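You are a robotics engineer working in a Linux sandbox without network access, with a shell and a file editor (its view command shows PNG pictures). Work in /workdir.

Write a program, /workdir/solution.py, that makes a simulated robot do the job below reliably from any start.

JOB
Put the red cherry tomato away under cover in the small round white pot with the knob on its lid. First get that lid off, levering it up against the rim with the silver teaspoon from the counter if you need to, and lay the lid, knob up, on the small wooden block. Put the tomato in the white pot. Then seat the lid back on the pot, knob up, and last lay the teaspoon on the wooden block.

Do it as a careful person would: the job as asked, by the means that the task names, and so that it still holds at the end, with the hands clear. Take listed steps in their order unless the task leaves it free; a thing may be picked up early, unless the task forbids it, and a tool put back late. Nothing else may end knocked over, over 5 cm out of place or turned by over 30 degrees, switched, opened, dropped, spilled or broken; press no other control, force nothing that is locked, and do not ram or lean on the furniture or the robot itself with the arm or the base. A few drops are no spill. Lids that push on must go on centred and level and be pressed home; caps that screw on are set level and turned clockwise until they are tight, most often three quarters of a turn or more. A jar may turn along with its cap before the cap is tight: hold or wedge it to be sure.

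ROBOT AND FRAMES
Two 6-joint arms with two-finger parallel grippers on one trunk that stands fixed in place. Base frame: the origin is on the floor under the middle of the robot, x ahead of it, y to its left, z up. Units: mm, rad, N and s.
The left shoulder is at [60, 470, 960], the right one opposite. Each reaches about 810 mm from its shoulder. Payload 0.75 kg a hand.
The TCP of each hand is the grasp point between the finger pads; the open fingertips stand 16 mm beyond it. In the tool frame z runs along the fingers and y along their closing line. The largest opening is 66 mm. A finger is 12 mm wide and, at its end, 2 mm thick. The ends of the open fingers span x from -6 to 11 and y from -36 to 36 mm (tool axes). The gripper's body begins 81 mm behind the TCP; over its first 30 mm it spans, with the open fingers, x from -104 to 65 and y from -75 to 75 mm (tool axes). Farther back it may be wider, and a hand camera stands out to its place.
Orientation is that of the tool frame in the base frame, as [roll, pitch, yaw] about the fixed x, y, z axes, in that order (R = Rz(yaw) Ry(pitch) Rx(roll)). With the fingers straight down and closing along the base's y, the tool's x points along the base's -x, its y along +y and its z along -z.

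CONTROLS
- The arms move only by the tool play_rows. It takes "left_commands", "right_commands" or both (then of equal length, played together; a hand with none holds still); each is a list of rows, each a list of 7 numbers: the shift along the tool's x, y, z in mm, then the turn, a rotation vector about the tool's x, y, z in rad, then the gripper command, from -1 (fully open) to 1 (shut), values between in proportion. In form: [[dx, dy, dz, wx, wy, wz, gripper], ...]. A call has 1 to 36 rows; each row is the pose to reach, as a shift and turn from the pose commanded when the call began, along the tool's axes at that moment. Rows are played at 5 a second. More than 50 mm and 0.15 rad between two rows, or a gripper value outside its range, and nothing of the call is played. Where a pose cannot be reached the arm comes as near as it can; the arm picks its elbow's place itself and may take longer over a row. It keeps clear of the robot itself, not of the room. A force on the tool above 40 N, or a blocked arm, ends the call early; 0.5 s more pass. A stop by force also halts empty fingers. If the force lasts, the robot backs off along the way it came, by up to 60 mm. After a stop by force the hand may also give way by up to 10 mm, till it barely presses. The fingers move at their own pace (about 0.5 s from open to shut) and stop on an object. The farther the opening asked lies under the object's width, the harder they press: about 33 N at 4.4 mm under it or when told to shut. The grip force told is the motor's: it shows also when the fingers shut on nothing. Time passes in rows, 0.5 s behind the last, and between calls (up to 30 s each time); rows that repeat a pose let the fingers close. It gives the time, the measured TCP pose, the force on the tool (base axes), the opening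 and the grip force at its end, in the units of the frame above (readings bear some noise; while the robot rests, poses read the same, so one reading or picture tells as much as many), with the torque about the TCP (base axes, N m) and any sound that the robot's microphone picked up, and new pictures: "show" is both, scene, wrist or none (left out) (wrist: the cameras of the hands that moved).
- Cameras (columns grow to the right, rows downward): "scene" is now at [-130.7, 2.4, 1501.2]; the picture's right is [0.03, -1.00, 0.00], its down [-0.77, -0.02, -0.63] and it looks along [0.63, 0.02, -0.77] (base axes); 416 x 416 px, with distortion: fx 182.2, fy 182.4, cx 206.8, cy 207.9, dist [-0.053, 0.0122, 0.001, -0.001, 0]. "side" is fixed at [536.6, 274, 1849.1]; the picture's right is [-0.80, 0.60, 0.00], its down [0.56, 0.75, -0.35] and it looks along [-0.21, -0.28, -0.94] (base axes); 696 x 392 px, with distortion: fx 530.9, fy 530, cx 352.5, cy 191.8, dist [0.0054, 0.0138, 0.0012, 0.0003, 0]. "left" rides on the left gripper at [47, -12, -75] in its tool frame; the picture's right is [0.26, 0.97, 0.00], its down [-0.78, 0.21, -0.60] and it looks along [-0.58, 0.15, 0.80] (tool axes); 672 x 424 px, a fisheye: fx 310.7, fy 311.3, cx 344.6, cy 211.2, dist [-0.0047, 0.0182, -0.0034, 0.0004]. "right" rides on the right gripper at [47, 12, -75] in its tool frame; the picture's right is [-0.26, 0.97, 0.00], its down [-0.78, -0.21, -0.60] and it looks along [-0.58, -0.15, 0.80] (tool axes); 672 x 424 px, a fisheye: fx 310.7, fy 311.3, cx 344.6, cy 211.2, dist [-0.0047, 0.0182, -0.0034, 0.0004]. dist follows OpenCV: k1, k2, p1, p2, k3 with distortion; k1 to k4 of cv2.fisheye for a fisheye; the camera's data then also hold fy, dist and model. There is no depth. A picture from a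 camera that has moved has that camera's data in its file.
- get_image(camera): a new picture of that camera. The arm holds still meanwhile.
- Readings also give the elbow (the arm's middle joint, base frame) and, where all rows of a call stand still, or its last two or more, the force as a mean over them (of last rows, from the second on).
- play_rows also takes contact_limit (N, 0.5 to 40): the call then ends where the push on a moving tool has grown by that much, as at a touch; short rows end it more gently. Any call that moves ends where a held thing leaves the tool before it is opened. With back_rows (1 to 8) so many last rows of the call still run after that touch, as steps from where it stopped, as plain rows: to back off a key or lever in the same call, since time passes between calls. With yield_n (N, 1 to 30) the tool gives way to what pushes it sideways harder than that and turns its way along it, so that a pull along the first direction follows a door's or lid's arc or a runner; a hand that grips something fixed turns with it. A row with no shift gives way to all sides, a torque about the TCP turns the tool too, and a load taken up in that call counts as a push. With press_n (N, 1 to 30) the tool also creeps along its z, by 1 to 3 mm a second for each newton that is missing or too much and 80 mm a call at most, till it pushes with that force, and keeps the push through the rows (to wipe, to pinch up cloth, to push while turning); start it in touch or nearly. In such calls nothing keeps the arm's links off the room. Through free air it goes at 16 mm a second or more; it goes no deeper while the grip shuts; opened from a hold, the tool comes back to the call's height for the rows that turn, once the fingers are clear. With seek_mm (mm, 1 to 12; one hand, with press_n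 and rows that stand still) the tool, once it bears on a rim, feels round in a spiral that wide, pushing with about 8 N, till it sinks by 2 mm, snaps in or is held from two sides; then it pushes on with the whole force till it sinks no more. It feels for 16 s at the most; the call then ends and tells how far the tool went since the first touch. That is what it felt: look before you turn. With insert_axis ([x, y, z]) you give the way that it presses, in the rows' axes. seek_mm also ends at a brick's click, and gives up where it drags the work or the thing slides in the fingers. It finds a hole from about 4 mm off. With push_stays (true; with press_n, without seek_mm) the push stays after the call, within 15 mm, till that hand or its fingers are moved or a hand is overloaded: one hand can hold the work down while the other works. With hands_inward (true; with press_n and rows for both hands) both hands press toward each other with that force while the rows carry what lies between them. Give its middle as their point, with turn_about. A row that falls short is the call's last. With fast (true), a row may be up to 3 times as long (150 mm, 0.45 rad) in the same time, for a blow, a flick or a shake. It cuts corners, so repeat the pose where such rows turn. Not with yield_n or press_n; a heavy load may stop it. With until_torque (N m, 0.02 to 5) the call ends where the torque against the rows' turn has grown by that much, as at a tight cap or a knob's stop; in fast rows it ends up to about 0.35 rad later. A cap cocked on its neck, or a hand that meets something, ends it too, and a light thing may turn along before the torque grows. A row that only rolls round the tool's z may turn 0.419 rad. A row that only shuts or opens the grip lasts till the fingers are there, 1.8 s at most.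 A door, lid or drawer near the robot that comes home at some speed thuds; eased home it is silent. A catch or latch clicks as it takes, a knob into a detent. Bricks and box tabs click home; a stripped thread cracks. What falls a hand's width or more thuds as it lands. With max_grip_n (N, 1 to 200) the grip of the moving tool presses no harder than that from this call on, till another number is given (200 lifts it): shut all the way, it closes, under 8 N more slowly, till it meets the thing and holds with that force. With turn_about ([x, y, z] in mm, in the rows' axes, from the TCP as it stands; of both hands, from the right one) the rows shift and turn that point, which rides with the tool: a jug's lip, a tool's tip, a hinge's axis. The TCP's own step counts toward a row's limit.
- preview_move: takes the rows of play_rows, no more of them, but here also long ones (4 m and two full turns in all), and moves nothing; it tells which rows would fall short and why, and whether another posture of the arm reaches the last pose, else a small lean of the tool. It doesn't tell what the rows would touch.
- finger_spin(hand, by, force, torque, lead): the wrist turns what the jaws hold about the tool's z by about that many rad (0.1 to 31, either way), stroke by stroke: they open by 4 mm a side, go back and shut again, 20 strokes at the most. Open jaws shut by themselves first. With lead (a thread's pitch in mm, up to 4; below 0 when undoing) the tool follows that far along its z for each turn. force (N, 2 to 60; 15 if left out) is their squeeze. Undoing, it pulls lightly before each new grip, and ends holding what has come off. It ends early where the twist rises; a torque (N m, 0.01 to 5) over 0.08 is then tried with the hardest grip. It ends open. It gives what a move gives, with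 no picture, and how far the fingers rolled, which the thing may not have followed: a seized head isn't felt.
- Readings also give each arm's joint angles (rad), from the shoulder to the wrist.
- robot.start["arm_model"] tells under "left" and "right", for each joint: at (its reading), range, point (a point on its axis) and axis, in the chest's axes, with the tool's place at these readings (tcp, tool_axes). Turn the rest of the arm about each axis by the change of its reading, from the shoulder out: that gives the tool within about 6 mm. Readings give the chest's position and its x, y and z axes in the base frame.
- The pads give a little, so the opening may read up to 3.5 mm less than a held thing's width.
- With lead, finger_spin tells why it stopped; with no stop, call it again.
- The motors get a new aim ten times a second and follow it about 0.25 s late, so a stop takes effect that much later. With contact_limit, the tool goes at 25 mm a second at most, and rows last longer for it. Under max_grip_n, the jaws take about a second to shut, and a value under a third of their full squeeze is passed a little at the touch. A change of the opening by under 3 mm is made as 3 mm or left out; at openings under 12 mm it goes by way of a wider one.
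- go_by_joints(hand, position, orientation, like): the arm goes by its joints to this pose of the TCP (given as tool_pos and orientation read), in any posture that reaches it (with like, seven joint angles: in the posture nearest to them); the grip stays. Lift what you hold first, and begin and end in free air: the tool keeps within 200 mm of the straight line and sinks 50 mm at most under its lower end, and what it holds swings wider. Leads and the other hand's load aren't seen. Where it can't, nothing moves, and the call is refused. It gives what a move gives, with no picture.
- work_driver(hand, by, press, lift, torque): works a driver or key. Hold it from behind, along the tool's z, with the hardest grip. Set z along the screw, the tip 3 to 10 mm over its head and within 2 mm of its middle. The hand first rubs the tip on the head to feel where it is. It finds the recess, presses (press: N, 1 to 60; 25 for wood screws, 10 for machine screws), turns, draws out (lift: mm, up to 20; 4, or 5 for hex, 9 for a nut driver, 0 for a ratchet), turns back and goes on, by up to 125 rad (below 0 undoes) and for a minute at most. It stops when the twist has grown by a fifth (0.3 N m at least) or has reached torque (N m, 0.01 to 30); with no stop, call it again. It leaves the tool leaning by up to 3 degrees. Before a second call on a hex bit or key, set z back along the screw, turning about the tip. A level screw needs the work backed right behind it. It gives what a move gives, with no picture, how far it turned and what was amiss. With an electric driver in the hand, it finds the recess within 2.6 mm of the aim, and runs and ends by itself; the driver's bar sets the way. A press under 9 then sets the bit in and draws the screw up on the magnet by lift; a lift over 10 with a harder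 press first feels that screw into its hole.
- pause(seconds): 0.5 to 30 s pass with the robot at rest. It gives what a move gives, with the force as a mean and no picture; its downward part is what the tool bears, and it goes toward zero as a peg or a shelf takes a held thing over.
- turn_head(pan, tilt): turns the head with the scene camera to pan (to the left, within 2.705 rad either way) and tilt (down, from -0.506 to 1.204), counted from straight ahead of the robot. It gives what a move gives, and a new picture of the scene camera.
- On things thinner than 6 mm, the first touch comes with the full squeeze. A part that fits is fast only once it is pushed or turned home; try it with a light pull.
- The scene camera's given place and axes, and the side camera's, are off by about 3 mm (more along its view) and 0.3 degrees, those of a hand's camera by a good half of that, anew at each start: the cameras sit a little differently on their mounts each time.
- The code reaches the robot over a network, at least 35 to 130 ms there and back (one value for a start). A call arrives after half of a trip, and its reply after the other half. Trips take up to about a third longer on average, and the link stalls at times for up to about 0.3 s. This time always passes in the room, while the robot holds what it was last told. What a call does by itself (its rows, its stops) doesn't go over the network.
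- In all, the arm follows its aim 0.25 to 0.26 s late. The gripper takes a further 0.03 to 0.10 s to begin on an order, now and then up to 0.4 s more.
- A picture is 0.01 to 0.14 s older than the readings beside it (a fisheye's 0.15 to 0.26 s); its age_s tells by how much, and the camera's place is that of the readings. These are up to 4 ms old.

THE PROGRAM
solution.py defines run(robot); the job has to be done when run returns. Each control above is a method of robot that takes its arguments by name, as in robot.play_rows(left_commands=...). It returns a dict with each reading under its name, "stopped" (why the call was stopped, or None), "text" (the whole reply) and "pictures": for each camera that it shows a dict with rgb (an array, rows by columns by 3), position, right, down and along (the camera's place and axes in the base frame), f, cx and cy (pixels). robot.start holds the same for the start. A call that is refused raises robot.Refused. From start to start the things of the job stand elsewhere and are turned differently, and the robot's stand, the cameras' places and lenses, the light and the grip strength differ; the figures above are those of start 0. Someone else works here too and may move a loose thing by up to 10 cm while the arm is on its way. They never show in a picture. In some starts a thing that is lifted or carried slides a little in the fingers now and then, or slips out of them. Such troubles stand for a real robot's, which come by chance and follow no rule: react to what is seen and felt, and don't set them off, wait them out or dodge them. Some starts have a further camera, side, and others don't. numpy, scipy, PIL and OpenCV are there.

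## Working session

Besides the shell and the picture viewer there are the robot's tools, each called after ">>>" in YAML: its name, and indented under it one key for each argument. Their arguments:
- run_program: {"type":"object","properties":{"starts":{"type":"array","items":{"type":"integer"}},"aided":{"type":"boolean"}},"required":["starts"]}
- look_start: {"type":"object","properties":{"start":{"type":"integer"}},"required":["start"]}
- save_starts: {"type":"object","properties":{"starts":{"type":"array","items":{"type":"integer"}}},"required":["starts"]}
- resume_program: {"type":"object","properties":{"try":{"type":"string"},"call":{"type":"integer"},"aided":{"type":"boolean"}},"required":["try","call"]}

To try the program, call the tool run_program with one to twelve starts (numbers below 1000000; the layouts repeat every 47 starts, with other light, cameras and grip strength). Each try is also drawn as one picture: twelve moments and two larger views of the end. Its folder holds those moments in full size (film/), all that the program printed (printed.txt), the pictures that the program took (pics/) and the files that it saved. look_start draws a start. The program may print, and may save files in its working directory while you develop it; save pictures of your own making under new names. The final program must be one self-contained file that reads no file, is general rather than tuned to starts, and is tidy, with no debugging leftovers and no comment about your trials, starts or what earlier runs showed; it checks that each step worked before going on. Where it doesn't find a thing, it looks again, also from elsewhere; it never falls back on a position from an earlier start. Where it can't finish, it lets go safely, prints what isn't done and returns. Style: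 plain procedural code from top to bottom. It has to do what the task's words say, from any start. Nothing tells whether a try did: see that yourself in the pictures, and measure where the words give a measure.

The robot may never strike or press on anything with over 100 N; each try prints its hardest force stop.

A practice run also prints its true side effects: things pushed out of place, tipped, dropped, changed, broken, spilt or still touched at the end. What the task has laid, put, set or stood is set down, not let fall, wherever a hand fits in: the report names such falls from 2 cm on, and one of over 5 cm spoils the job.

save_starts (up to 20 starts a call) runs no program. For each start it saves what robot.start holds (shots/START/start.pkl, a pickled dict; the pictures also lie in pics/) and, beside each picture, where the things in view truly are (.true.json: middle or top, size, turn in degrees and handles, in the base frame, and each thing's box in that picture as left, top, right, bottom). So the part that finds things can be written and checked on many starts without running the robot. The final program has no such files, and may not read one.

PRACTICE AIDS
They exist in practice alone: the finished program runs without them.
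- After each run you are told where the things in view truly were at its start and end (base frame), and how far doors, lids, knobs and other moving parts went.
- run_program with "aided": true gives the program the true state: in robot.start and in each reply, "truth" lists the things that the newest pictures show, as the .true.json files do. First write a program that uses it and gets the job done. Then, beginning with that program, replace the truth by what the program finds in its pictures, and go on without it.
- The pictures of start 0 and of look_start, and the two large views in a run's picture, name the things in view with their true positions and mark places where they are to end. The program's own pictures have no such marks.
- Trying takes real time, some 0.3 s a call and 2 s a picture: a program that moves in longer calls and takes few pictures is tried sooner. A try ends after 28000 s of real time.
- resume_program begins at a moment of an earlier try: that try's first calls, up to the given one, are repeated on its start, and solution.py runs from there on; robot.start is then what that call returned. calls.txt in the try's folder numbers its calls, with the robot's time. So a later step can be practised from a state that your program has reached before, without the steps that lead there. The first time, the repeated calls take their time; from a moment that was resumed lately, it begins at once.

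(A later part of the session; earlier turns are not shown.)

```bash
cd /workdir; wc -l src/*.py; cat src/p1.py
```

```text
  490 src/p1.py
  161 src/p2.py
  476 src/p3.py
 1127 total
"""Put the cherry tomato away in the small white pot, close the pot, and lay the teaspoon on the block.

Things are found by fitting their outlines to the pictures. Every fit also calibrates the arm that
carries the camera, so all poses here are true poses in the base frame (mm, rad), not readings.
A pose is a pair (position, rotation matrix); a thing's origin is the middle of its foot.
"""
from itertools import product

import cv2
import numpy as np
from scipy.spatial.transform import Rotation

STATE = {}


# ---------------------------------------------------------------- geometry

UP = np.array([0.0, 0.0, 1.0])


def length(v):
    return np.linalg.norm(v, axis=-1)


def unit(v):
    return v / np.maximum(length(v), 1e-12)[..., None]


def turn(vector):
    return Rotation.from_rotvec(vector).as_matrix()


def turn_vector(matrix):
    return Rotation.from_matrix(matrix).as_rotvec()


def about_z(angle):
    c, s = np.cos(angle), np.sin(angle)
    return np.array([[c, -s, 0], [s, c, 0], [0, 0, 1]])


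def about_y(angle):
    c, s = np.cos(angle), np.sin(angle)
    return np.array([[c, 0, s], [0, 1, 0], [-s, 0, c]])


def compose(first, second):
    return first[0] + first[1] @ second[0], first[1] @ second[1]


def inverse(pose):
    return -pose[0] @ pose[1], pose[1].T


def heading(v):
    return np.arctan2(v[1], v[0])


def tilt(rotation):
    return np.arccos(np.clip(rotation[2, 2], -1, 1))


def carry_over(lever):
    """Maps a small shift and turn of a body to those of its point at the end of the lever."""
    matrix = np.eye(6)
    matrix[:3, 3:] = np.cross(lever, np.eye(3))
    return matrix


# ---------------------------------------------------------------- shapes, each a list of convex parts

def lathe(profile, n=48):
    a = np.arange(n) * 2 * np.pi / n
    return np.concatenate([np.c_[r * np.cos(a), r * np.sin(a), np.full(n, z)] for r, z in profile])


def ellipsoid(radii, centre, n=32, rings=13):
    a = np.linspace(-np.pi / 2, np.pi / 2, rings)
    return lathe(zip(np.cos(a), np.sin(a)), n) * radii + centre


def lattice(*axes):
    return np.array(list(product(*axes)), float)


def fill(corners, n):
    return np.concatenate([np.linspace(a, b, n) for i, a in enumerate(corners) for b in corners[:i]])


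COUNTER = 915.0
BLOCK_HEIGHT = 40.0
POT_HEIGHT = 65.0
POT_MOUTH = 34.5
LID_SEAT = 58.0

POT = [lathe([(27.5, 0), (27.5, 4)]),
       lathe([(27, 4), (35, 11), (40.8, 19), (43.7, 26), (44.6, 33), (43.7, 41), (41.2, 49), (38.3, 56)]),
       lathe([(38.3, 57), (39.2, 61), (39.2, POT_HEIGHT)])]
LID = [lathe([(32, 0), (32, 7)]),
       lathe([(39.2, 7), (39.2, 9.6), (30, 13.5), (20, 17), (8, 19.5)]),
       lathe([(5, 19), (5, 28)]),
       lathe([(6, 26), (9.2, 28.5), (9.9, 31.5), (9.1, 34.3), (6, 36)])]
COVERED_POT = POT + [part + LID_SEAT * UP for part in LID[1:]]
SHAPES = {
    "pot": POT,
    "lid": LID,
    "block": [np.concatenate([ellipsoid(3, c, 12, 7) for c in lattice((-67, 67), (-37, 37), (3, 37))])],
    "tomato": [ellipsoid([15, 15, 13.8], 13.6 * UP)],
    "spoon": [lathe([(1, 7), (0.7, 2.5), (0.3, 0.3)], 24) * [22, 15, 1] + [49, 0, 0],
              np.concatenate([lattice([x], (-y, y), (1.5, 3.5)) for x, y in ((-70, 7.3), (-58, 9), (29, 2.6))])],
    "crock": [lathe([(48, 0), (59, 15), (60, 60), (57, 118), (35, 128)]), lathe([(9, 125), (13, 140)])],
}
THINGS = list(SHAPES)
HALF_TURNS = {"block": 1, "spoon": 2}

# Room that each thing takes up, as rounded boxes: half length, half width, corner radius, height.
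ROOM = {"pot": [(0, 0, 45, 50), (0, 0, 40, 65)], "lid": [(0, 0, 40, 17), (0, 0, 10, 36)],
        "block": [(70, 40, 0, 40)], "tomato": [(0, 0, 15, 30)], "spoon": [(58, 0, 14, 7)],
        "crock": [(0, 0, 65, 130), (0, 0, 20, 142)], "cover": [(0, 0, 40, 75), (0, 0, 10, 94)]}

# One finger in the tool frame, with y counted from its pad, and the rest of the hand.
FINGER = [np.concatenate([lattice((-4, 8.5), (0, 2.5), [17]), lattice([20], (6, 26), [-40]),
                          lattice([-23], (6, 28), [-57])]),
          np.concatenate([lattice([x], (7, 29), [z]) for x, z in
                          ((20, -39), (26, -45), (27, -53), (19, -62), (19, -81), (-15, -81), (-15, -57))])]
FINGER_POINTS = np.unique(np.concatenate([fill(part, 4) for part in FINGER]).round(), axis=0)
BODY_POINTS = np.concatenate([lattice((-35, 0, 35), np.linspace(-78, 78, 7), (-81, -110, -140)),
                              lattice((-104, -80, -55), (-35, 0, 35), (-81, -125)),
                              lattice((50, 67), (-35, 0, 35), (-72, -95, -120)),
                              lathe([(42, z) for z in (-165, -195, -225)], 8)])


def shape(name):
    return COVERED_POT if name == "pot" and STATE["covered"] else SHAPES[name]


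def both_fingers(points, opening):
    side = points + [0, opening / 2, 0]
    return side, side * [1, -1, 1]


# ---------------------------------------------------------------- kinematics

UPPER_ARM, FOREARM, WRIST_TO_TCP = 305.9, 300.0, 199.7
SHOULDERS = {"left": np.array([60.0, 470.0, 960.0]), "right": np.array([60.0, -470.0, 960.0])}
HANDS = list(SHOULDERS)

# Joint ranges in use: swing, shoulder, elbow, forearm roll, wrist bend, hand roll.
JOINT_LOW = np.array([-2.0, -0.6, 0.42, -1.45, 0.25, -2.9])
JOINT_HIGH = np.array([2.0, 1.33, 2.3, 1.45, 2.1, 2.9])


def tool_pose(hand, q):
    forearm = about_z(q[0]) @ about_y(q[1] + q[2])
    tool = forearm @ about_z(q[3]) @ about_y(q[4]) @ about_z(q[5])
    elbow = SHOULDERS[hand] + UPPER_ARM * (about_z(q[0]) @ about_y(q[1]))[:, 2]
    return elbow + FOREARM * forearm[:, 2] + WRIST_TO_TCP * tool[:, 2], tool


def joints_for(hand, position, rotation):
    """Joint angles for the pose; where it is too far away, the wrist stops short of it."""
    wrist = position - WRIST_TO_TCP * rotation[:, 2] - SHOULDERS[hand]
    bend = (wrist @ wrist - UPPER_ARM ** 2 - FOREARM ** 2) / (2 * UPPER_ARM * FOREARM)
    elbow = np.arccos(np.clip(bend, -1, np.cos(JOINT_LOW[2] - 0.05)))
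    shoulder = (np.arctan2(length(wrist[:2]), wrist[2])
                - np.arctan2(FOREARM * np.sin(elbow), UPPER_ARM + FOREARM * np.cos(elbow)))
    rest = (about_z(heading(wrist)) @ about_y(shoulder + elbow)).T @ rotation
    return np.array([heading(wrist), shoulder, elbow,
                     heading(rest[:, 2]), tilt(rest), np.arctan2(rest[2, 1], -rest[2, 0])])


def in_range(q):
    return bool(np.all((q > JOINT_LOW) & (q < JOINT_HIGH)))


def jacobian(hand, q):
    position, rotation = tool_pose(hand, q)
    nudged = [tool_pose(hand, q + dq) for dq in np.eye(6) * 1e-5]
    return np.array([np.r_[p - position, turn_vector(r @ rotation.T)] for p, r in nudged]).T / 1e-5


def pointing(yaw, lean):
    """Fingers down, their tips leaning out toward yaw; the closing line stays level."""
    return about_z(yaw) @ about_y(np.pi - lean)


def outward(hand, position):
    return heading(position - SHOULDERS[hand])


def read_joints(hand):
    """The arm's joint readings in the terms of tool_pose."""
    angles = np.delete(STATE["readings"][hand + "_joint angles"], 2)
    return angles * ([-1, 1, 1, -1, 1, -1] if hand == "left" else np.ones(6)) + [0, 0.1965, -0.1965, 0, 0, 0]


def true_joints(hand):
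    return read_joints(hand) + STATE["offsets"][hand][:6]


def true_pose(hand):
    return tool_pose(hand, true_joints(hand))


def opening(hand):
    return STATE["readings"][hand + "_gripper_width"]


# ---------------------------------------------------------------- pictures

def project(view, points):
    """Pixels of points in the base frame."""
    x, y, z = np.moveaxis((points - view["eye"]).astype(np.float32) @ view["axes"].astype(np.float32), -1, 0)
    k = [float(c) for c in view["dist"]]
    if view["model"] == "fisheye":
        r = np.hypot(x, y) + 1e-6
        angle = np.arctan2(r, z)
        a2 = angle * angle
        scale = angle * (1 + a2 * (k[0] + a2 * (k[1] + a2 * (k[2] + a2 * k[3])))) / r
        u, v = x * scale, y * scale
    else:
        x, y = x / np.maximum(z, 1), y / np.maximum(z, 1)
        r2 = np.minimum(x * x + y * y, 4)
        scale = 1 + r2 * (k[0] + r2 * (k[1] + r2 * k[4]))
        u = x * scale + 2 * k[2] * x * y + k[3] * (r2 + 2 * x * x)
        v = y * scale + 2 * k[3] * x * y + k[2] * (r2 + 2 * y * y)
    return np.stack([view["f"] * u + view["cx"], view["fy"] * v + view["cy"]], -1).astype(np.float32)


def sample(image, pixels):
    return cv2.remap(image, np.clip(pixels, -9, 9999).astype(np.float32), None, cv2.INTER_LINEAR)


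def blank_out(mask, view, points):
    cv2.fillConvexPoly(mask, cv2.convexHull(np.clip(project(view, points), -999, 1999).astype(np.int32)), 0)


def make_view(camera, picture):
    """A picture with its camera's pose and a mask of the pixels that the fingers leave free."""
    view = {"dist": np.zeros(5), "model": "radial", "fy": picture["f"], **picture, "camera": camera}
    view["colour"] = np.asarray(picture["rgb"], np.float32)
    view["eye"] = np.array(picture["position"], float)
    view["axes"] = np.array([picture["right"], picture["down"], picture["along"]], float).T
    free = np.ones(view["colour"].shape[:2], np.float32)
    if camera in HANDS:
        view["joints"] = read_joints(camera)
        position, rotation = tool_pose(camera, view["joints"])
        view["mount"] = (rotation.T @ (view["eye"] - position), rotation.T @ view["axes"])
        free = cv2.circle(0 * free, (int(view["cx"]), int(view["cy"])), int(1.08 * view["f"]), 1, -1)
        for part in FINGER:
            for finger in both_fingers(fill(part, 8), opening(camera)):
                blank_out(free, view, position + finger @ rotation.T)
        calibrate(view)
    view["free"] = cv2.erode(free, np.ones((9, 9)), borderValue=0)
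    return view


def calibrate(view):
    """Gives a hand camera's view the pose that the arm's latest calibration yields."""
    hand = view["camera"]
    if hand in HANDS:
        offsets = STATE["offsets"][hand]
        view["tool"] = position, rotation = tool_pose(hand, view["joints"] + offsets[:6])
        view["eye"] = position + rotation @ (view["mount"][0] + offsets[6:])
        view["axes"] = rotation @ view["mount"][1]


def take_view(camera):
    return make_view(camera, STATE["robot"].get_image(camera=camera)["pictures"][camera])


def likeness(view, name, floor):
    """A grey picture in which the thing is brighter than what it stands on."""
    red, green, blue = np.moveaxis(view["colour"], 2, 0)
    if name == "block":
        return np.minimum(red, green) - 0.85 * blue
    if name == "tomato":
        return 0.5 * (red - green) * np.clip((green - blue + 6) / 16, 0, 1)
    if name == "crock":
        return 0.5 * (red - green)
    if name == "spoon":
        return blue - green if floor > COUNTER + 20 else (red + green + blue) / 3
    return np.minimum(np.minimum(red, green), blue)


def outline(parts, pose, eye, count):
    """Points on a shape's outline as seen from the eye, and their outward normals."""
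    origin, rotation = pose
    rays = [part @ rotation.T + (origin - eye) for part in parts]
    along = unit(np.concatenate(rays).mean(0))
    across = unit(np.cross(along, [0.3, 0.5, 0.1]))
    sideways = np.stack([across, np.cross(along, across)], 1)
    hulls = []
    for part in rays:
        flat = part @ sideways / np.maximum(part @ along, 1)[:, None]
        first = cv2.convexHull((1000 * flat).astype(np.float32), returnPoints=False)[:, 0]
        second = np.roll(first, -1)
        arc = np.r_[0, np.cumsum(length(flat[second] - flat[first]))]
        hulls.append((part[first], part[second], unit(np.cross(part[second], part[first])), arc))
    step = max(hull[3][-1] for hull in hulls) / count
    points, normals = [], []
    for i, (first, second, normal, arc) in enumerate(hulls):
        s = np.arange(step / 2, arc[-1], step)
        k = np.searchsorted(arc, s) - 1
        spots = first[k] + ((s - arc[k]) / np.diff(arc)[k])[:, None] * (second - first)[k]
        outside = np.ones(len(spots), bool)
        for other in hulls[:i] + hulls[i + 1:]:
            outside &= (spots @ other[2].T).max(1) > 0
        points.append(spots[outside] + eye)
        normals.append(normal[k][outside])
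    return np.concatenate(points), np.concatenate(normals)


def search(view, image, free, name, centre, reach):
    """The likeliest few upright poses of the thing within reach (along x and y) of the centre."""
    distance = length(centre - view["eye"])
    step = max(0.9 * distance / view["f"], 2.5)
    margin = step if name in ("spoon", "tomato") else 1.3 * step
    tiles = np.ceil(np.array(reach) / (0.2 * distance)).astype(int)
    half = np.array(reach) / tiles
    shifts = lattice(*[np.arange(-h, h + step, step) for h in half], [0])[:, None]
    found = []
    for middle in centre + lattice(*[h * np.arange(1 - n, n, 2) for h, n in zip(half, tiles)], [0]):
        if length(project(view, middle) - [view["cx"], view["cy"]]) > 1.5 * view["f"]:
            continue
        for yaw in np.radians(np.arange(0, max(1, 180 * HALF_TURNS.get(name, 0)), 7.5)):
            points, normals = outline(shape(name), (middle, about_z(yaw)), view["eye"], 26)
            inner = project(view, points - margin * normals + shifts)
            outer = project(view, points + 1.3 * margin * normals + shifts)
            seen = sample(free, inner) * sample(free, outer)
            contrast = np.clip((sample(image, inner) - sample(image, outer) - 8) / 35, -1, 1)
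            score = (seen * contrast).sum(1) / (seen.sum(1) + 0.3 * len(points))
            found.append((score.max(), middle + shifts[score.argmax(), 0], yaw))
    best = []
    for score, position, yaw in sorted(found, key=lambda item: -item[0]):
        if len(best) < 4 and score > 0.1 and all(length(position - p) > 10 or abs(yaw - y) > 0.4 for p, y in best):
            best.append((position, yaw))
    return [(position, about_z(yaw)) for position, yaw in best]


def find_edges(view, image, free, name, pose, reach):
    """For the visible outline: pixels per mm, how far out the nearest edge lies, and its strength."""
    points, normals = outline(shape(name), pose, view["eye"], 140)
    pixels = project(view, points)
    across = project(view, points + normals) - pixels
    s = np.arange(-reach - 1.5, reach + 1.6, 0.5)
    probes = pixels[:, None] + s[:, None] * unit(across)[:, None]
    values = sample(image, probes)
    drop = (values[:, :-4] - values[:, 4:]) * sample(free, probes)[:, 2:-2]
    s = s[2:-2]
    j = np.argmax((drop * np.exp(-0.5 * (s / reach) ** 2))[:, 1:-1], 1) + 1
    before, strength, after = (drop[np.arange(len(j)), j + d] for d in (-1, 0, 1))
    offset = s[j] + 0.25 * np.clip((after - before) / np.maximum(2 * strength - before - after, 1e-3), -1, 1)
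    seen = sample(free, pixels[None])[0] > 0.99
    return seen.mean(), [a[seen] for a in (points, normals, length(across), offset, strength)]


def fit(view, image, free, name, guess, covariance):
    """Fits the outline to the picture's edges, given a guess of the pose and that guess's covariance."""
    origin, rotation = guess
    prior = 4 * np.eye(7)
    prior[:6, :6] = np.linalg.inv(covariance)
    pixels_per_mm = view["f"] / length(origin - view["eye"])
    blur = 0.0
    for reach in np.round(np.geomspace(max(3, (4 if name == "spoon" else 7) * pixels_per_mm), 2.5, 12)):
        share, (points, normals, scale, offset, strength) = find_edges(
            view, image, free, name, (origin, rotation), reach)
        if share < 0.2:
            return None
        offset = offset - blur
        slope = np.c_[normals * scale[:, None], np.cross(points - origin, normals) * scale[:, None], 1 + 0 * scale]
        weight = np.clip(strength / 35, 0, 1) / (1 + (3 * offset / reach) ** 2) * 0.2 * min(1, pixels_per_mm)
        information = prior + slope.T @ (slope * weight[:, None])
        drift = np.r_[origin - guess[0], turn_vector(rotation @ guess[1].T), blur]
        change = np.linalg.solve(information, slope.T @ (weight * offset) - prior @ drift)
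        origin, rotation, blur = origin + change[:3], turn(change[3:6]) @ rotation, blur + change[6]
    matched = (abs(offset) < np.clip(0.6 * pixels_per_mm, 0.9, 2)) * np.clip((strength - 6) / 12, 0, 1)
    return {"pose": (origin, rotation), "covariance": np.linalg.inv(information)[:6, :6],
            "quality": matched.mean() * share / (share + 0.08) * 1.08, "share": share}


def free_pixels(view, name):
    """The view's mask without the other things that hide this one or have its colour."""
    free = view["free"].copy()
    hides = {"block": ("pot", "lid", "spoon"), "pot": ("lid",), "spoon": ("pot", "lid"),
             "lid": ("pot",), "tomato": ("pot",)}
    for other in {*hides.get(name, ()), STATE["held"]} - {name}:
        if other in STATE["poses"] or other and other == STATE["held"]:
            origin, rotation = pose_of(other)
            for part in shape(other):
                middle = part.mean(0)
                blank_out(free, view, origin + (part + 2.5 * unit(part - middle)) @ rotation.T)
    return free


def spot(view, name, centre, reach):
    """The best fit of the thing standing near the centre, or None if the picture does not show it."""
    image, free = likeness(view, name, centre[2]), free_pixels(view, name)
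    if view["camera"] in HANDS:
        doubt = np.sqrt(STATE["covariance"].diagonal()[slot(view["camera"])][:5].sum())
        spread = [30, 30, 6 + 200 * doubt, 0.03 + doubt, 0.03 + doubt, 0.5]
    else:
        spread = [30, 30, 2, 0.01, 0.01, 0.5]
    guesses = search(view, image, free, name, centre, reach)
    fits = [fit(view, image, free, name, guess, np.diag(spread) ** 2) for guess in guesses]
    fits = [f for f in fits if f and f["quality"] > 0.55 and tilt(f["pose"][1]) < 4 * spread[3] + 0.1
            and abs(f["pose"][0][2] - centre[2]) < 3 * spread[2]]
    return max(fits, key=lambda f: f["quality"], default=None)


# ---------------------------------------------------------------- what is known of the arms and the things

# One Kalman filter holds each arm's six joint offsets and camera shift, and each thing's pose.
OFFSET_SPREAD = np.array([0.022, 0.009, 0.012, 0.05, 0.03, 0.04, 1, 1, 1])
OFFSET_DRIFT = np.array([0.001, 0.001, 0.0015, 0.003, 0.003, 0.004, 0, 0, 0])


def slot(name):
    first = 9 * HANDS.index(name) if name in HANDS else 18 + 6 * THINGS.index(name)
    return slice(first, first + (9 if name in HANDS else 6))


def pose_of(name):
    if name == STATE["held"]:
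        return compose(true_pose(STATE["holder"]), STATE["in_hand"])
    if name == "lid" and STATE["covered"]:
        return STATE["poses"]["pot"][0] + LID_SEAT * UP, np.eye(3)
    return STATE["poses"][name]


def stands_at(name, pose, floor, doubt=40):
    """Notes that the thing stands upright on the floor, and forgets where it stood before."""
    STATE["poses"][name] = (np.r_[pose[0][:2], floor], about_z(heading(pose[1][:, 0])))
    covariance, place = STATE["covariance"], slot(name)
    covariance[place, :] = covariance[:, place] = 0
    lying = 0.05 if name == "tomato" else 0.006
    covariance[place, place] = np.diag(np.array([doubt, doubt, 0.4, lying, lying, 0.5]) ** 2)


def learn(view, name, fitted):
    """Lets a fit correct the thing's pose and the calibration of the arm that saw it, unless it contradicts them."""
    hand, (origin, rotation), (known, turned) = view["camera"], fitted["pose"], STATE["poses"][name]
    lever = carry_over(origin - view["eye"])
    wobble = [0.3] * 3 + [0.002] * 3 if hand in HANDS else [3] * 3 + [0.005] * 3
    noise = fitted["covariance"] + lever @ np.diag(wobble) ** 2 @ lever.T
    covariance = STATE["covariance"]
    sees = np.zeros((6, len(covariance)))
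    sees[:, slot(name)] = np.eye(6)
    if hand in HANDS:
        moves = carry_over(origin - view["tool"][0]) @ jacobian(hand, view["joints"])
        sees[:, slot(hand)] = -np.c_[moves, np.r_[view["tool"][1], np.zeros((3, 3))]]
        travelled = length(view["joints"] - STATE["last_look"].get(hand, view["joints"]))
        covariance[slot(hand), slot(hand)] += np.diag(OFFSET_DRIFT ** 2) * min(1, 2 * travelled)
        STATE["last_look"][hand] = view["joints"]
    if name == "block" and rotation[:, 0] @ turned[:, 0] < 0:
        rotation = rotation @ about_z(np.pi)
    surprise = np.r_[origin - known, turn_vector(rotation @ turned.T) if name in HALF_TURNS
                     else np.r_[np.cross(turned[:, 2], rotation[:, 2])[:2], 0]]
    expected = noise + sees @ covariance @ sees.T
    if surprise @ np.linalg.solve(expected, surprise) > 35:
        return False
    gain = np.linalg.solve(expected, sees @ covariance).T
    change = gain @ surprise
    covariance -= gain @ expected @ gain.T
    for arm in HANDS:
        STATE["offsets"][arm] = STATE["offsets"][arm] + change[slot(arm)]
    for thing, (position, turned) in STATE["poses"].items():
        STATE["poses"][thing] = (position + change[slot(thing)][:3], turn(change[slot(thing)][3:]) @ turned)
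    calibrate(view)
    return True


def learn_anew(view, name, fitted, floor):
    """Takes a clear fit as the thing's new place on the floor, if it can stand there."""
    if fitted["share"] < 0.45 or fitted["quality"] < 0.65:
        return False
    before = {"poses": dict(STATE["poses"]), "covariance": STATE["covariance"].copy()}
    stands_at(name, fitted["pose"], floor)
    if learn(view, name, fitted):
        return True
    STATE.update(before)
    return False


def begin(robot):
    STATE.update(robot=robot, readings=robot.start, covered=True, held=None, holder=None, in_hand=None,
                 poses={}, last_look={}, grips=dict.fromkeys(HANDS, -1.0),
                 senses=dict.fromkeys(HANDS, np.ones(6)), offsets=dict.fromkeys(HANDS, np.zeros(9)),
                 covariance=np.diag(np.r_[OFFSET_SPREAD, OFFSET_SPREAD, np.ones(6 * len(THINGS))] ** 2))
    STATE["aims"] = {hand: read_joints(hand) for hand in HANDS}
```

```bash
cd /workdir; cat src/p2.py
```

```text
# ---------------------------------------------------------------- room round the hand

def hand_points(pose, gap, loaded=False):
    points = np.concatenate([*both_fingers(FINGER_POINTS, gap), BODY_POINTS])
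    if loaded and STATE["held"]:
        load = np.concatenate(SHAPES[STATE["held"]])[::3]
        points = np.concatenate([points, STATE["in_hand"][0] + load @ STATE["in_hand"][1].T])
    return pose[0] + points @ pose[1].T


def clearance(points, ignore=()):
    """The least distance from the points to the things that stand on the counter."""
    least = np.inf
    for name, (origin, rotation) in STATE["poses"].items():
        if name in ignore or name == STATE["held"]:
            continue
        local = (points - origin) @ rotation
        boxes = ROOM[name] + (ROOM["cover"] if name == "pot" and STATE["covered"] else [])
        for half_length, half_width, radius, height in boxes:
            beside = length(np.maximum(abs(local[:, :2]) - [half_length, half_width], 0)) - radius
            least = min(least, np.hypot(np.maximum(beside, 0), np.maximum(local[:, 2] - height, 0)).min())
    return least


def room_at(hand, pose):
    """The least distance from the hand and its load to the counter and the things on it."""
    points = hand_points(pose, opening(hand), loaded=hand == STATE["holder"])
    return min(clearance(points), points[:, 2].min() - COUNTER)


def raised(pose, height):
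    return pose[0] + height * UP, pose[1]


def shifted(pose, along_tool):
    return pose[0] + pose[1] @ along_tool, pose[1]


# ---------------------------------------------------------------- moving

def note(hand, reply):
    STATE["readings"] = {**STATE["readings"], **reply}
    if reply["stopped"]:
        STATE["aims"][hand] = read_joints(hand)
        raise RuntimeError(f"the {hand} arm was stopped: {reply['stopped']}")


def send(hand, aims, **options):
    """Plays joint aims as rows, each counted from the aim that stood when its call began."""
    while aims:
        back, rows = inverse(tool_pose(hand, STATE["aims"][hand])), []
        while aims and len(rows) < 36 and (not rows or length(rows[-1][3:6]) < 2):
            aim, *aims = aims
            shift, rotation = compose(back, tool_pose(hand, aim))
            rows.append([*shift.tolist(), *turn_vector(rotation).tolist(), STATE["grips"][hand]])
        reply = STATE["robot"].play_rows(**{hand + "_commands": rows}, **options)
        STATE["aims"][hand] = aim
        note(hand, reply)


def anchor(hand, position, rotation):
    """Goes by joints to a pose as it is read, after which the arm's aim is known exactly."""
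    orientation = Rotation.from_matrix(rotation).as_euler("xyz")
    reply = STATE["robot"].go_by_joints(hand=hand, position=position.tolist(), orientation=orientation.tolist())
    STATE["aims"][hand] = joints_for(hand, position, rotation)
    note(hand, reply)


def friction_lag(q, sense):
    """How far each joint's aim must lie from its place before it moves in this sense."""
    reach = UPPER_ARM * np.sin(q[1]) + FOREARM * np.sin(q[1] + q[2])
    return np.where(sense > 0, [2, -5, 0, 2, 2, 2], [-2, -0.09 * reach - 1, -13, -2, -4, -2]) / 1000


def pieces(hand, start, goal, step, turn_step):
    (p0, r0), (p1, r1) = tool_pose(hand, start), tool_pose(hand, goal)
    angle = max(length(turn_vector(r0.T @ r1)), abs(goal - start).max())
    count = int(1 + max(length(p1 - p0) / step, angle / turn_step))
    return np.arange(1, count + 1) / count


def follow(hand, path, step):
    """Moves through true joint angles, aiming past each by the friction's lag, and eases to a halt."""
    at, sense, aims = read_joints(hand), STATE["senses"][hand], [STATE["aims"][hand]]
    for to_go, q in zip(range(len(path), 0, -1), np.array(path) - STATE["offsets"][hand][:6]):
        sense = np.where((q - at) * sense < -0.002, -sense, sense)
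        at = np.where((q - at) * sense > 0, q, at)
        last, aim = aims[-1], q + friction_lag(q, sense)
        pace = min(1.5 * step, 6 * to_go ** 2)
        aims += [last + share * (aim - last) for share in pieces(hand, last, aim, pace, min(pace / 200, 0.11))]
    STATE["senses"][hand] = sense
    send(hand, aims[1:] + aims[-1:] * 2)


def nearest_joints(hand, pose):
    return np.clip(joints_for(hand, *pose), JOINT_LOW - 0.05, JOINT_HIGH + 0.05)


def line(hand, corners, step):
    """Joint angles that take the TCP straight from corner to corner, as far as the arm's reach allows."""
    path, start = [], true_joints(hand)
    for goal in [nearest_joints(hand, corner) for corner in corners]:
        p0, p1 = tool_pose(hand, start)[0], tool_pose(hand, goal)[0]
        path += [nearest_joints(hand, (p0 + share * (p1 - p0), tool_pose(hand, start + share * (goal - start))[1]))
                 for share in pieces(hand, start, goal, step, 0.09)]
        start = goal
    return path


def go(hand, *corners):
    follow(hand, line(hand, corners, 6), 6)


def travel(hand, pose):
    """Moves to the pose through free air, no higher than it takes to clear everything on the way."""
    ends = [true_pose(hand), tool_pose(hand, nearest_joints(hand, pose))]
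    at_ends = [room_at(hand, end) - 2 for end in ends]

    def lack_of_room(at):
        wanted = [least + 0.3 * length((at[0] - end[0])[:2]) for least, end in zip(at_ends, ends)]
        return min(18, *wanted) - room_at(hand, at)

    ways = []
    for height in (0, *(max(end[0][2] for end in ends) + np.arange(0, 200, 15))):
        path = line(hand, [raised(end, height - end[0][2]) for end in ends if end[0][2] < height] + ends[1:], 25)
        ways.append((max(lack_of_room(tool_pose(hand, q)) for q in path), path))
        if ways[-1][0] < 0:
            break
    lack, path = min(ways, key=lambda way: round(way[0]))
    if lack > 10 or at_ends[1] < 0 or length(ends[1][0] - pose[0]) > 40:
        raise RuntimeError(f"the {hand} hand has no free way to its place")
    follow(hand, path, 25)


def park(hand):
    """Takes the hand aside, clear of the things and of the head camera's view."""
    pose = np.array([290.0, 0.96 * SHOULDERS[hand][1], 1155.0]), pointing(0, 0)
    if length(true_pose(hand)[0] - pose[0]) > 50:
        if true_pose(hand)[0][2] < 1140:
            travel(hand, pose)
        anchor(hand, *pose)


def set_fingers(hand, gap, force=25):
    STATE["grips"][hand] = float(np.clip(1 - gap / 33, -1, 1))
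    send(hand, [STATE["aims"][hand]] * (4 if gap else 8), max_grip_n=force)


def touch_down(hand, pose, beyond):
    """Lowers the hand to the pose and aims on below it, so that the soft arm rests there lightly."""
    go(hand, raised(pose, 12), raised(pose, -beyond))


def feel_around(hand, pose):
    """Circles the fingertips ever wider round the pose, by the wrist alone."""
    wrist = shifted(pose, [0, 0, -WRIST_TO_TCP])
    swings = [0.0006 * k * np.array([np.cos(0.8 * k), np.sin(0.8 * k), 0]) for k in (*range(32), 0)]
    follow(hand, [nearest_joints(hand, compose(wrist, (turn(swing) @ (WRIST_TO_TCP * UP), turn(swing))))
                  for swing in swings], 6)
```

```bash
cd /workdir; cat src/p3.py
```

```text
# ---------------------------------------------------------------- looking for things

WORK_CENTRE = np.array([490.0, -40.0, COUNTER])
WORK_REACH = (260, 500)


def over_block(point, margin):
    origin, rotation = pose_of("block")
    return bool(np.all(abs((point - origin) @ rotation)[:2] < np.array(ROOM["block"][0][:2]) - margin))


def points_of(name):
    origin, rotation = pose_of(name)
    return origin + np.concatenate(shape(name)) @ rotation.T


def share_in_view(view, name):
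    points = outline(shape(name), pose_of(name), view["eye"], 60)[0]
    return sample(free_pixels(view, name), project(view, points)[None]).mean()


def sight(view, name):
    """True if the picture shows the thing at or close by its known place."""
    centre = pose_of(name)[0]
    fitted = spot(view, name, centre, (20, 20))
    return bool(fitted) and (learn(view, name, fitted) or learn_anew(view, name, fitted, centre[2]))


def seek(view, name):
    """True if the picture shows the thing somewhere on the block or the counter."""
    if name in GRIPS and "block" in STATE["poses"]:
        top = raised(pose_of("block"), BLOCK_HEIGHT)[0]
        fitted = spot(view, name, top, (60, 60))
        if fitted and over_block(fitted["pose"][0], 0) and learn_anew(view, name, fitted, top[2]):
            return True
    if name in STATE["poses"]:
        fitted = spot(view, name, np.r_[pose_of(name)[0][:2], COUNTER], (130, 130))
    else:
        fitted = spot(view, name, WORK_CENTRE, WORK_REACH)
    return bool(fitted) and learn_anew(view, name, fitted, COUNTER)


def survey(view, wanted):
    """Updates the things that the picture shows, and searches it for the wanted ones; gives the names seen."""
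    shares = {name: share_in_view(view, name) for name in STATE["poses"] if name != "crock"}
    seen = [name for name in sorted(shares, key=shares.get, reverse=True) if sight(view, name)]
    for name in THINGS:
        if name not in seen and (name in wanted or shares.get(name, 0) > 0.6) and seek(view, name):
            seen.append(name)
    return seen


def views_around():
    """Pictures of the work place, from one viewpoint after another."""
    if STATE["held"]:
        put_aside()
    for hand in HANDS:
        park(hand)
    yield take_view("scene")
    for hand in HANDS:
        for swing in (0.3, 0.75, 1.1):
            yaw = -np.sign(SHOULDERS[hand][1]) * swing
            travel(hand, (SHOULDERS[hand] + about_z(yaw) @ [400, 0, 170], pointing(yaw, 0)))
            yield take_view(hand)
        park(hand)


def find(name):
    """Makes sure that the thing's place is known, searching the whole work place if it is not."""
    if name in STATE["poses"] or name == STATE["held"] or name == "lid" and STATE["covered"]:
        return
    if not any(name in survey(view, [name]) for view in views_around()):
        raise RuntimeError(f"cannot find the {name}")


def look(hand, name):
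    """Updates all that the hand's camera shows; gives how far the named thing is from where it was."""
    name = "pot" if name == "lid" and STATE["covered"] else name
    before = pose_of(name)
    view = take_view(hand)
    if STATE["held"]:
        check_hold(view)
    if name not in survey(view, [name]) and share_in_view(view, name) > 0.4:
        if name not in survey(take_view("scene"), [name]):
            del STATE["poses"][name]
            raise RuntimeError(f"the {name} is not where it was")
    after = pose_of(name)
    return length(after[0] - before[0]) + (50 * length(after[1][:, 0] - before[1][:, 0]) if name in HALF_TURNS else 0)


def viewpoint(hand, points, options):
    """Of (cost, pose) options, the free pose that is cheap and shows the hand's camera most of the points."""
    view = take_view(hand)
    free = free_pixels(view, None)

    def worth(option):
        eye, axes = compose(option[1], view["mount"])
        shown = sample(free, project({**view, "eye": eye, "axes": axes}, points)[None]).mean()
        return min(shown, 0.9) - option[0]

    for _, pose in sorted(options, key=worth, reverse=True):
        if in_range(joints_for(hand, *pose)) and room_at(hand, pose) > 20:
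            return pose
    raise RuntimeError(f"the {hand} hand has no place to look from")


def check_hold(view):
    """Makes sure that the thing is still in the fingers, and measures how it sits there."""
    name, hand = STATE["held"], STATE["holder"]
    if opening(hand) < GRIPS[name]["widths"][0]:
        raise RuntimeError(f"the {name} has slipped out of the fingers")
    guess, (position, rotation) = pose_of(name), view["tool"]
    play = carry_over(guess[0] - position - rotation @ pad_point(name)) @ np.kron(np.eye(2), rotation)
    covariance = play @ np.diag(GRIPS[name]["play"]) ** 2 @ play.T
    fitted = fit(view, likeness(view, name, COUNTER), free_pixels(view, name), name, guess, covariance)
    if fitted and fitted["quality"] > 0.55:
        STATE["in_hand"] = compose(inverse(view["tool"]), fitted["pose"])


def tomato_in_pot():
    """Looks down into the open pot, as steeply as the nearer hand's camera can."""
    hand, other = sorted(HANDS, key=lambda hand: length(pose_of("pot")[0] - SHOULDERS[hand]))
    park(other)
    for _ in range(3):
        mouth = raised(pose_of("pot"), POT_HEIGHT)[0]
        yaw, options = outward(hand, mouth), []
        for lean, roll, slant, aside in np.radians(
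                lattice(range(0, 60, 10), range(-90, 91, 45), range(0, 41, 8), (-15, 0, 15))):
            rotation = pointing(yaw, lean) @ about_z(roll)
            ray = unit(about_z(yaw) @ [np.tan(slant), np.tan(aside), -1])
            options.append((2 * (1 + ray[2]) + 0.1 * lean + 0.03 * abs(roll),
                            (mouth - 160 * ray - rotation @ [47, 0, -75], rotation)))
        travel(hand, viewpoint(hand, mouth + lathe([(POT_MOUTH, 0), (POT_MOUTH / 2, 0)]), options))
        if look(hand, "pot") < 15:
            break
    view = take_view(hand)
    outside = np.ones_like(view["free"])
    blank_out(outside, view, pose_of("pot")[0] + lathe([(POT_MOUTH, POT_HEIGHT)]))
    red, green, blue = view["colour"][outside == 0].T
    return np.sum(red > 1.6 * np.maximum(green, blue) + 10) > 100


# ---------------------------------------------------------------- choosing how to hold a thing

# For each thing: the grip's height over its foot and depth along the fingers, the gap of the open
# fingers, the squeeze, the openings that mean a hold, and how it may shift and turn between the pads.
GRIPS = {
    "lid": {"height": 31.5, "depth": 8, "gap": 48, "force": 25, "widths": (14, 23),
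            "play": (3, 1.5, 3, 0.08, 0.15, 0.08)},
    "tomato": {"height": 13.6, "depth": 7, "gap": 52, "force": 4, "widths": (22, 35),
               "play": (4, 1.5, 4, 0.01, 0.01, 0.01)},
    "spoon": {"height": 2, "depth": 17, "gap": 30, "force": 25, "widths": (2.5, 15),
              "play": (4, 1.5, 3, 0.08, 0.12, 0.08)},
}
STOPOVER_COST = 2.5
HOPELESS = 10


def pad_point(name):
    return np.array([2.0, 0.0, GRIPS[name]["depth"]])


def hold_pose(name, pose, hand, swing, lean):
    """The tool's pose that holds the thing; the spoon is pinched with the fingertips on its floor."""
    rotation = pointing(swing + (heading(pose[1][:, 0]) if name == "spoon" else outward(hand, pose[0])), lean)
    position = pose[0] + GRIPS[name]["height"] * UP - rotation @ pad_point(name)
    if name == "spoon":
        position[2] = pose[0][2] - (FINGER_POINTS @ rotation[2]).min()
    return position, rotation


def strain(hand, pose, name, ignore):
    """How awkward the pose is for the arm; infinite where it is out of reach or touches something."""
    q = joints_for(hand, *pose)
    if not in_range(q):
        return np.inf
    room = clearance(np.concatenate([hand_points(shifted(pose, [0, 0, -back]), GRIPS[name]["gap"])
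                                     for back in (0, 30)]), ignore)
    if room < 1 or pose[0][2] + (BODY_POINTS @ pose[1][2]).min() < COUNTER + 8:
        return np.inf
    return (np.pi - tilt(pose[1]) + 0.15 * abs(q[3]) + 0.1 * abs(q[5]) + 3 * max(0, 0.75 - q[2])
            + 0.05 * max(0, 20 - room) + 0.5 * max(0, 6 - room))


def easiest(hand, poses, name, ignore):
    return min(((strain(hand, pose, name, ignore), pose) for pose in poses), key=lambda option: option[0])


def goal_poses(name, goal, hand, in_hand):
    """The tool's poses that bring the held thing to its goal: onto the block, or onto or into the pot."""
    origin, rotation = pose_of(goal)
    if name == "tomato":
        # The fingers go as far into the pot's mouth as they fit, which is less the more they lean.
        yaw, leans = outward(hand, origin), np.radians(np.arange(0, 55, 3))
        return [(origin + about_z(yaw) @ [2 + 7 * np.sin(lean), 0, POT_HEIGHT]
                 + pointing(yaw, lean) @ [-2, 0, 46 * np.cos(lean) - 26], pointing(yaw, lean)) for lean in leans]
    place = origin + (BLOCK_HEIGHT if goal == "block" else LID_SEAT) * UP
    yaws = np.arange(0, 360, 15)
    if name == "spoon":
        yaws = np.degrees(heading(rotation[:, 0])) + np.array([-18, -9, 0, 9, 18, 162, 171, 180, 189, 198])
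    return [compose((place, about_z(yaw)), inverse(in_hand)) for yaw in np.radians(yaws)]


def choose_hold(name, pose, goal):
    """The easiest hold as (cost, hand, swing, lean), if possible one that also reaches the goal."""
    swings = (0, 180) if name == "spoon" else (0, 20, -20, 40, -40, 65, -65, 90, -90)
    leans = np.arange(-35 if name == "spoon" else 0, 56, 5)
    ignore = [name]
    if pose[0][2] > COUNTER + 20:
        ignore.append("pot" if STATE["covered"] and name == "lid" else "block")
    holds = [(hand, swing, lean) for hand in HANDS for swing in np.radians(swings) for lean in np.radians(leans)]
    costs = [strain(hold[0], hold_pose(name, pose, *hold), name, ignore) for hold in holds]
    best = (np.inf, *holds[0])
    for cost, (hand, swing, lean) in sorted(zip(costs, holds)):
        if cost < best[0]:
            in_hand = compose(inverse(hold_pose(name, pose, hand, swing, lean)), pose)
            onward = easiest(hand, goal_poses(name, goal, hand, in_hand), name, (name, goal))[0]
            if onward == np.inf:
                onward = 2 * max(0, 0.35 - lean) + (STOPOVER_COST if hand == "right" else HOPELESS)
            best = min(best, (cost + onward, hand, swing, lean))
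    return best


def resting_places():
    """Free spots on the counter for the held thing, as (strain, its pose, the tool's pose)."""
    name, hand = STATE["held"], STATE["holder"]
    points, options = np.concatenate(SHAPES[name])[::3], []
    for place in lattice(STATE["front"] + np.arange(40, 220, 20), np.arange(-160, 260, 20), [COUNTER]):
        poses = [(place, about_z(yaw)) for yaw in np.radians(np.arange(0, 360, 15))]
        tools = [(pose, compose(pose, inverse(STATE["in_hand"]))) for pose in poses]
        fitting = [(strain(hand, tool, name, ()), pose, tool) for pose, tool in tools
                   if in_range(joints_for(hand, *tool)) and clearance(place + points @ pose[1].T) > 25
                   and place[0] + (points @ pose[1][0]).min() > STATE["front"] + 10]
        options += sorted(fitting, key=lambda option: option[0])[:6 if name == "spoon" else 1]
    options = [option for option in options if option[0] < np.inf]
    if not options:
        raise RuntimeError(f"there is no free spot for the {name}")
    return options


def stopover(name, goal):
    """The tool's pose that rests the held thing on a free spot from where a new hold reaches the goal."""
    options = sorted(resting_places(), key=lambda option: option[0] + length(option[1][0] - SHOULDERS["left"]) / 150)
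    return min(options[:30], key=lambda option: option[0] + choose_hold(name, option[1], goal)[0])[2]


# ---------------------------------------------------------------- picking up and putting down

def approach(name, goal):
    """Brings an open hand close over the thing, looking on the way; gives the hold."""
    for _ in range(5):
        cost, *hold = choose_hold(name, pose_of(name), goal)
        if cost == np.inf:
            raise RuntimeError(f"no hand can reach the {name}")
        hand = hold[0]
        park("right" if hand == "left" else "left")
        set_fingers(hand, GRIPS[name]["gap"])
        travel(hand, backed_off(hand, hold_pose(name, pose_of(name), *hold)))
        if look(hand, name) < 25:
            travel(hand, shifted(hold_pose(name, pose_of(name), *hold), [0, 0, -35]))
            if look(hand, name) < 8:
                return hold
    raise RuntimeError(f"the {name} does not stay in its place")


def backed_off(hand, pose):
    """A free pose behind this one, from which the hand's camera shows what lay between the fingers."""
    poses = [raised(shifted(pose, [37, 0, -100]), height) for height in range(0, 101, 20)]
    return next((pose for pose in poses if room_at(hand, pose) > 20), poses[-1])


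def pick_up(name, goal):
    grip, hold = GRIPS[name], approach(name, goal)
    hand, pose = hold[0], pose_of(name)
    grasp = hold_pose(name, pose, *hold)
    if name == "spoon":
        touch_down(hand, grasp, 4)
    else:
        go(hand, grasp)
        miss = grasp[0] - true_pose(hand)[0]
        if length(miss) > 2.5:
            go(hand, (grasp[0] + 0.6 * miss, grasp[1]))
    set_fingers(hand, 0, grip["force"])
    if not grip["widths"][0] < opening(hand) < grip["widths"][1]:
        raise RuntimeError(f"the fingers have missed the {name}")
    origin, rotation = compose(inverse(true_pose(hand)), pose)
    origin[1] = -grip["height"] * rotation[1, 2]
    STATE.update(held=name, holder=hand, in_hand=(origin, rotation), covered=STATE["covered"] and name != "lid")
    STATE["poses"].pop(name, None)
    go(hand, raised(true_pose(hand), 25))
    check_hold(take_view(hand))


def over(pose):
    """Where the hand waits just before it brings its load to the pose."""
    return raised(shifted(pose, [0, 0, -35]) if STATE["held"] == "tomato" else pose, 22)


def line_up(name, goal):
    """Looks at the goal from beside it and from over it; gives the tool's pose there, or None if out of reach."""
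    hand = STATE["holder"]

    def target():
        cost, pose = easiest(hand, goal_poses(name, goal, hand, STATE["in_hand"]), name, (goal,))
        return pose if cost < np.inf else None

    for _ in range(5):
        if target() is None:
            return None
        (position, rotation), here = target(), true_pose(hand)[0]
        offsets = lattice((-130, -90, -45, 0), (-125, -70, 0, 70, 125), (28, 60))
        spots = position + offsets @ about_z(heading(-rotation[:, 0])).T
        detours = length(spots - here) + length(spots - position) + 6 * offsets[:, 2]
        options = [(detour / 900, (position, rotation)) for detour, position in zip(detours, spots)]
        travel(hand, viewpoint(hand, points_of(goal), options))
        if look(hand, goal) < 30 and target() is not None:
            travel(hand, over(target()))
            if look(hand, goal) < 8:
                return target()
    raise RuntimeError(f"the {goal} does not stay in its place")


def let_go(hand, name):
    """Opens the fingers and draws the hand back to where its camera shows the thing."""
    set_fingers(hand, GRIPS[name]["gap"])
    STATE["held"] = None
    start = true_pose(hand)
    go(hand, shifted(start, [0, 0, -25]))
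    travel(hand, backed_off(hand, start))


def set_down(pose, floor):
    """Rests the held thing on the floor, lets go of it and looks at it."""
    name, hand = STATE["held"], STATE["holder"]
    touch_down(hand, pose, 4)
    stands_at(name, pose_of(name), floor)
    if floor > COUNTER:
        may_have_shifted("block")
    let_go(hand, name)
    look(hand, name)


def put_aside(pose=None):
    """Rests the held thing on the counter, at the nearest free spot unless the tool's pose is given."""
    hand = STATE["holder"]
    if pose is None:
        pose = min(resting_places(), key=lambda option: option[0] + length(option[2][0] - true_pose(hand)[0]) / 100)[2]
    travel(hand, raised(pose, 22))
    set_down(pose, COUNTER)


def bring(name, goal):
    """Takes the thing over its goal, changing holds on the counter if need be; gives the tool's pose at the goal."""
    for _ in range(4):
        for thing in ("pot", goal, name):
            find(thing)
        if not STATE["held"]:
            pick_up(name, goal)
        pose = line_up(name, goal)
        if pose is not None:
            return pose
        put_aside(stopover(name, goal))
    raise RuntimeError(f"no hand can bring the {name} to the {goal}")


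def may_have_shifted(name):
    stands_at(name, pose_of(name), COUNTER, doubt=6)


# ---------------------------------------------------------------- the steps of the job

def take_stock(_):
    """Finds the things on the counter; nothing is ever put down nearer to its edge than they stand."""
    for hand in HANDS:
        park(hand)
    survey(take_view("scene"), ["pot", "block", "tomato", "spoon", "crock"])
    for name in ("pot", "block", "tomato", "spoon"):
        find(name)
    STATE["front"] = min(points_of(name)[:, 0].min() for name in STATE["poses"])


def lay_on_block(name):
    set_down(bring(name, "block"), COUNTER + BLOCK_HEIGHT)
    origin = pose_of(name)[0]
    if origin[2] < COUNTER + 20 or not over_block(origin, 25):
        raise RuntimeError(f"the {name} does not lie well on the block")


def put_in_pot(name):
    may_have_shifted("pot")
    if name not in STATE["poses"] and not STATE["held"] and tomato_in_pot():
        return
    pose = bring(name, "pot")
    hand, way_out = STATE["holder"], over(pose)
    go(hand, pose)
    set_fingers(hand, opening(hand) + 7)
    STATE["held"] = None
    go(hand, way_out)
    may_have_shifted("pot")
    if not tomato_in_pot():
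        raise RuntimeError("the tomato is not to be seen in the pot")


def seat_on_pot(name):
    pose = bring(name, "pot")
    hand = STATE["holder"]

    def seated():
        check_hold(take_view(hand))
        origin, rotation = pose_of(name)
        return abs(origin[2] - COUNTER - LID_SEAT) < 2.5 and tilt(rotation) < 0.045

    touch_down(hand, pose, 6)
    if not seated():
        feel_around(hand, pose)
        go(hand, raised(pose, -6))
        if not seated():
            may_have_shifted("pot")
            raise RuntimeError("the lid has not gone into the pot's mouth")
    STATE["covered"] = True
    may_have_shifted("pot")
    let_go(hand, name)
    look(hand, "pot")


def recover():
    """Lifts the hands off whatever they touch, and notes a thing that is no longer held."""
    name = STATE["held"]
    if name and opening(STATE["holder"]) < GRIPS[name]["widths"][0]:
        STATE["held"] = None
    for hand in HANDS:
        STATE["covariance"][slot(hand), slot(hand)] += np.diag(0.2 * OFFSET_SPREAD) ** 2
        if true_pose(hand)[0][2] < 1120:
            if not STATE["held"] and STATE["grips"][hand] == 1:
                set_fingers(hand, opening(hand) + 20)
            go(hand, raised(true_pose(hand), 35))
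        anchor(hand, *tool_pose(hand, read_joints(hand)))


def withdraw(_):
    if STATE["held"]:
        put_aside()
    for hand in HANDS:
        park(hand)


STEPS = [(take_stock, None, "finding the things"),
         (lay_on_block, "lid", "laying the lid on the block"),
         (put_in_pot, "tomato", "putting the tomato in the pot"),
         (seat_on_pot, "lid", "seating the lid on the pot"),
         (lay_on_block, "spoon", "laying the teaspoon on the block")]


def attempt(step, name, words):
    """Tries a step until it has worked, or has failed too often."""
    for count in range(6):
        try:
            if count:
                recover()
            step(name)
            return True
        except (RuntimeError, STATE["robot"].Refused) as trouble:
            print(f"{words}: {trouble}")
    return False


def run(robot):
    begin(robot)
    steps = list(STEPS)
    while steps and attempt(*steps[0]):
        steps.pop(0)
    attempt(withdraw, None, "taking the hands away")
    for _, _, words in steps:
        print("not done:", words)
```

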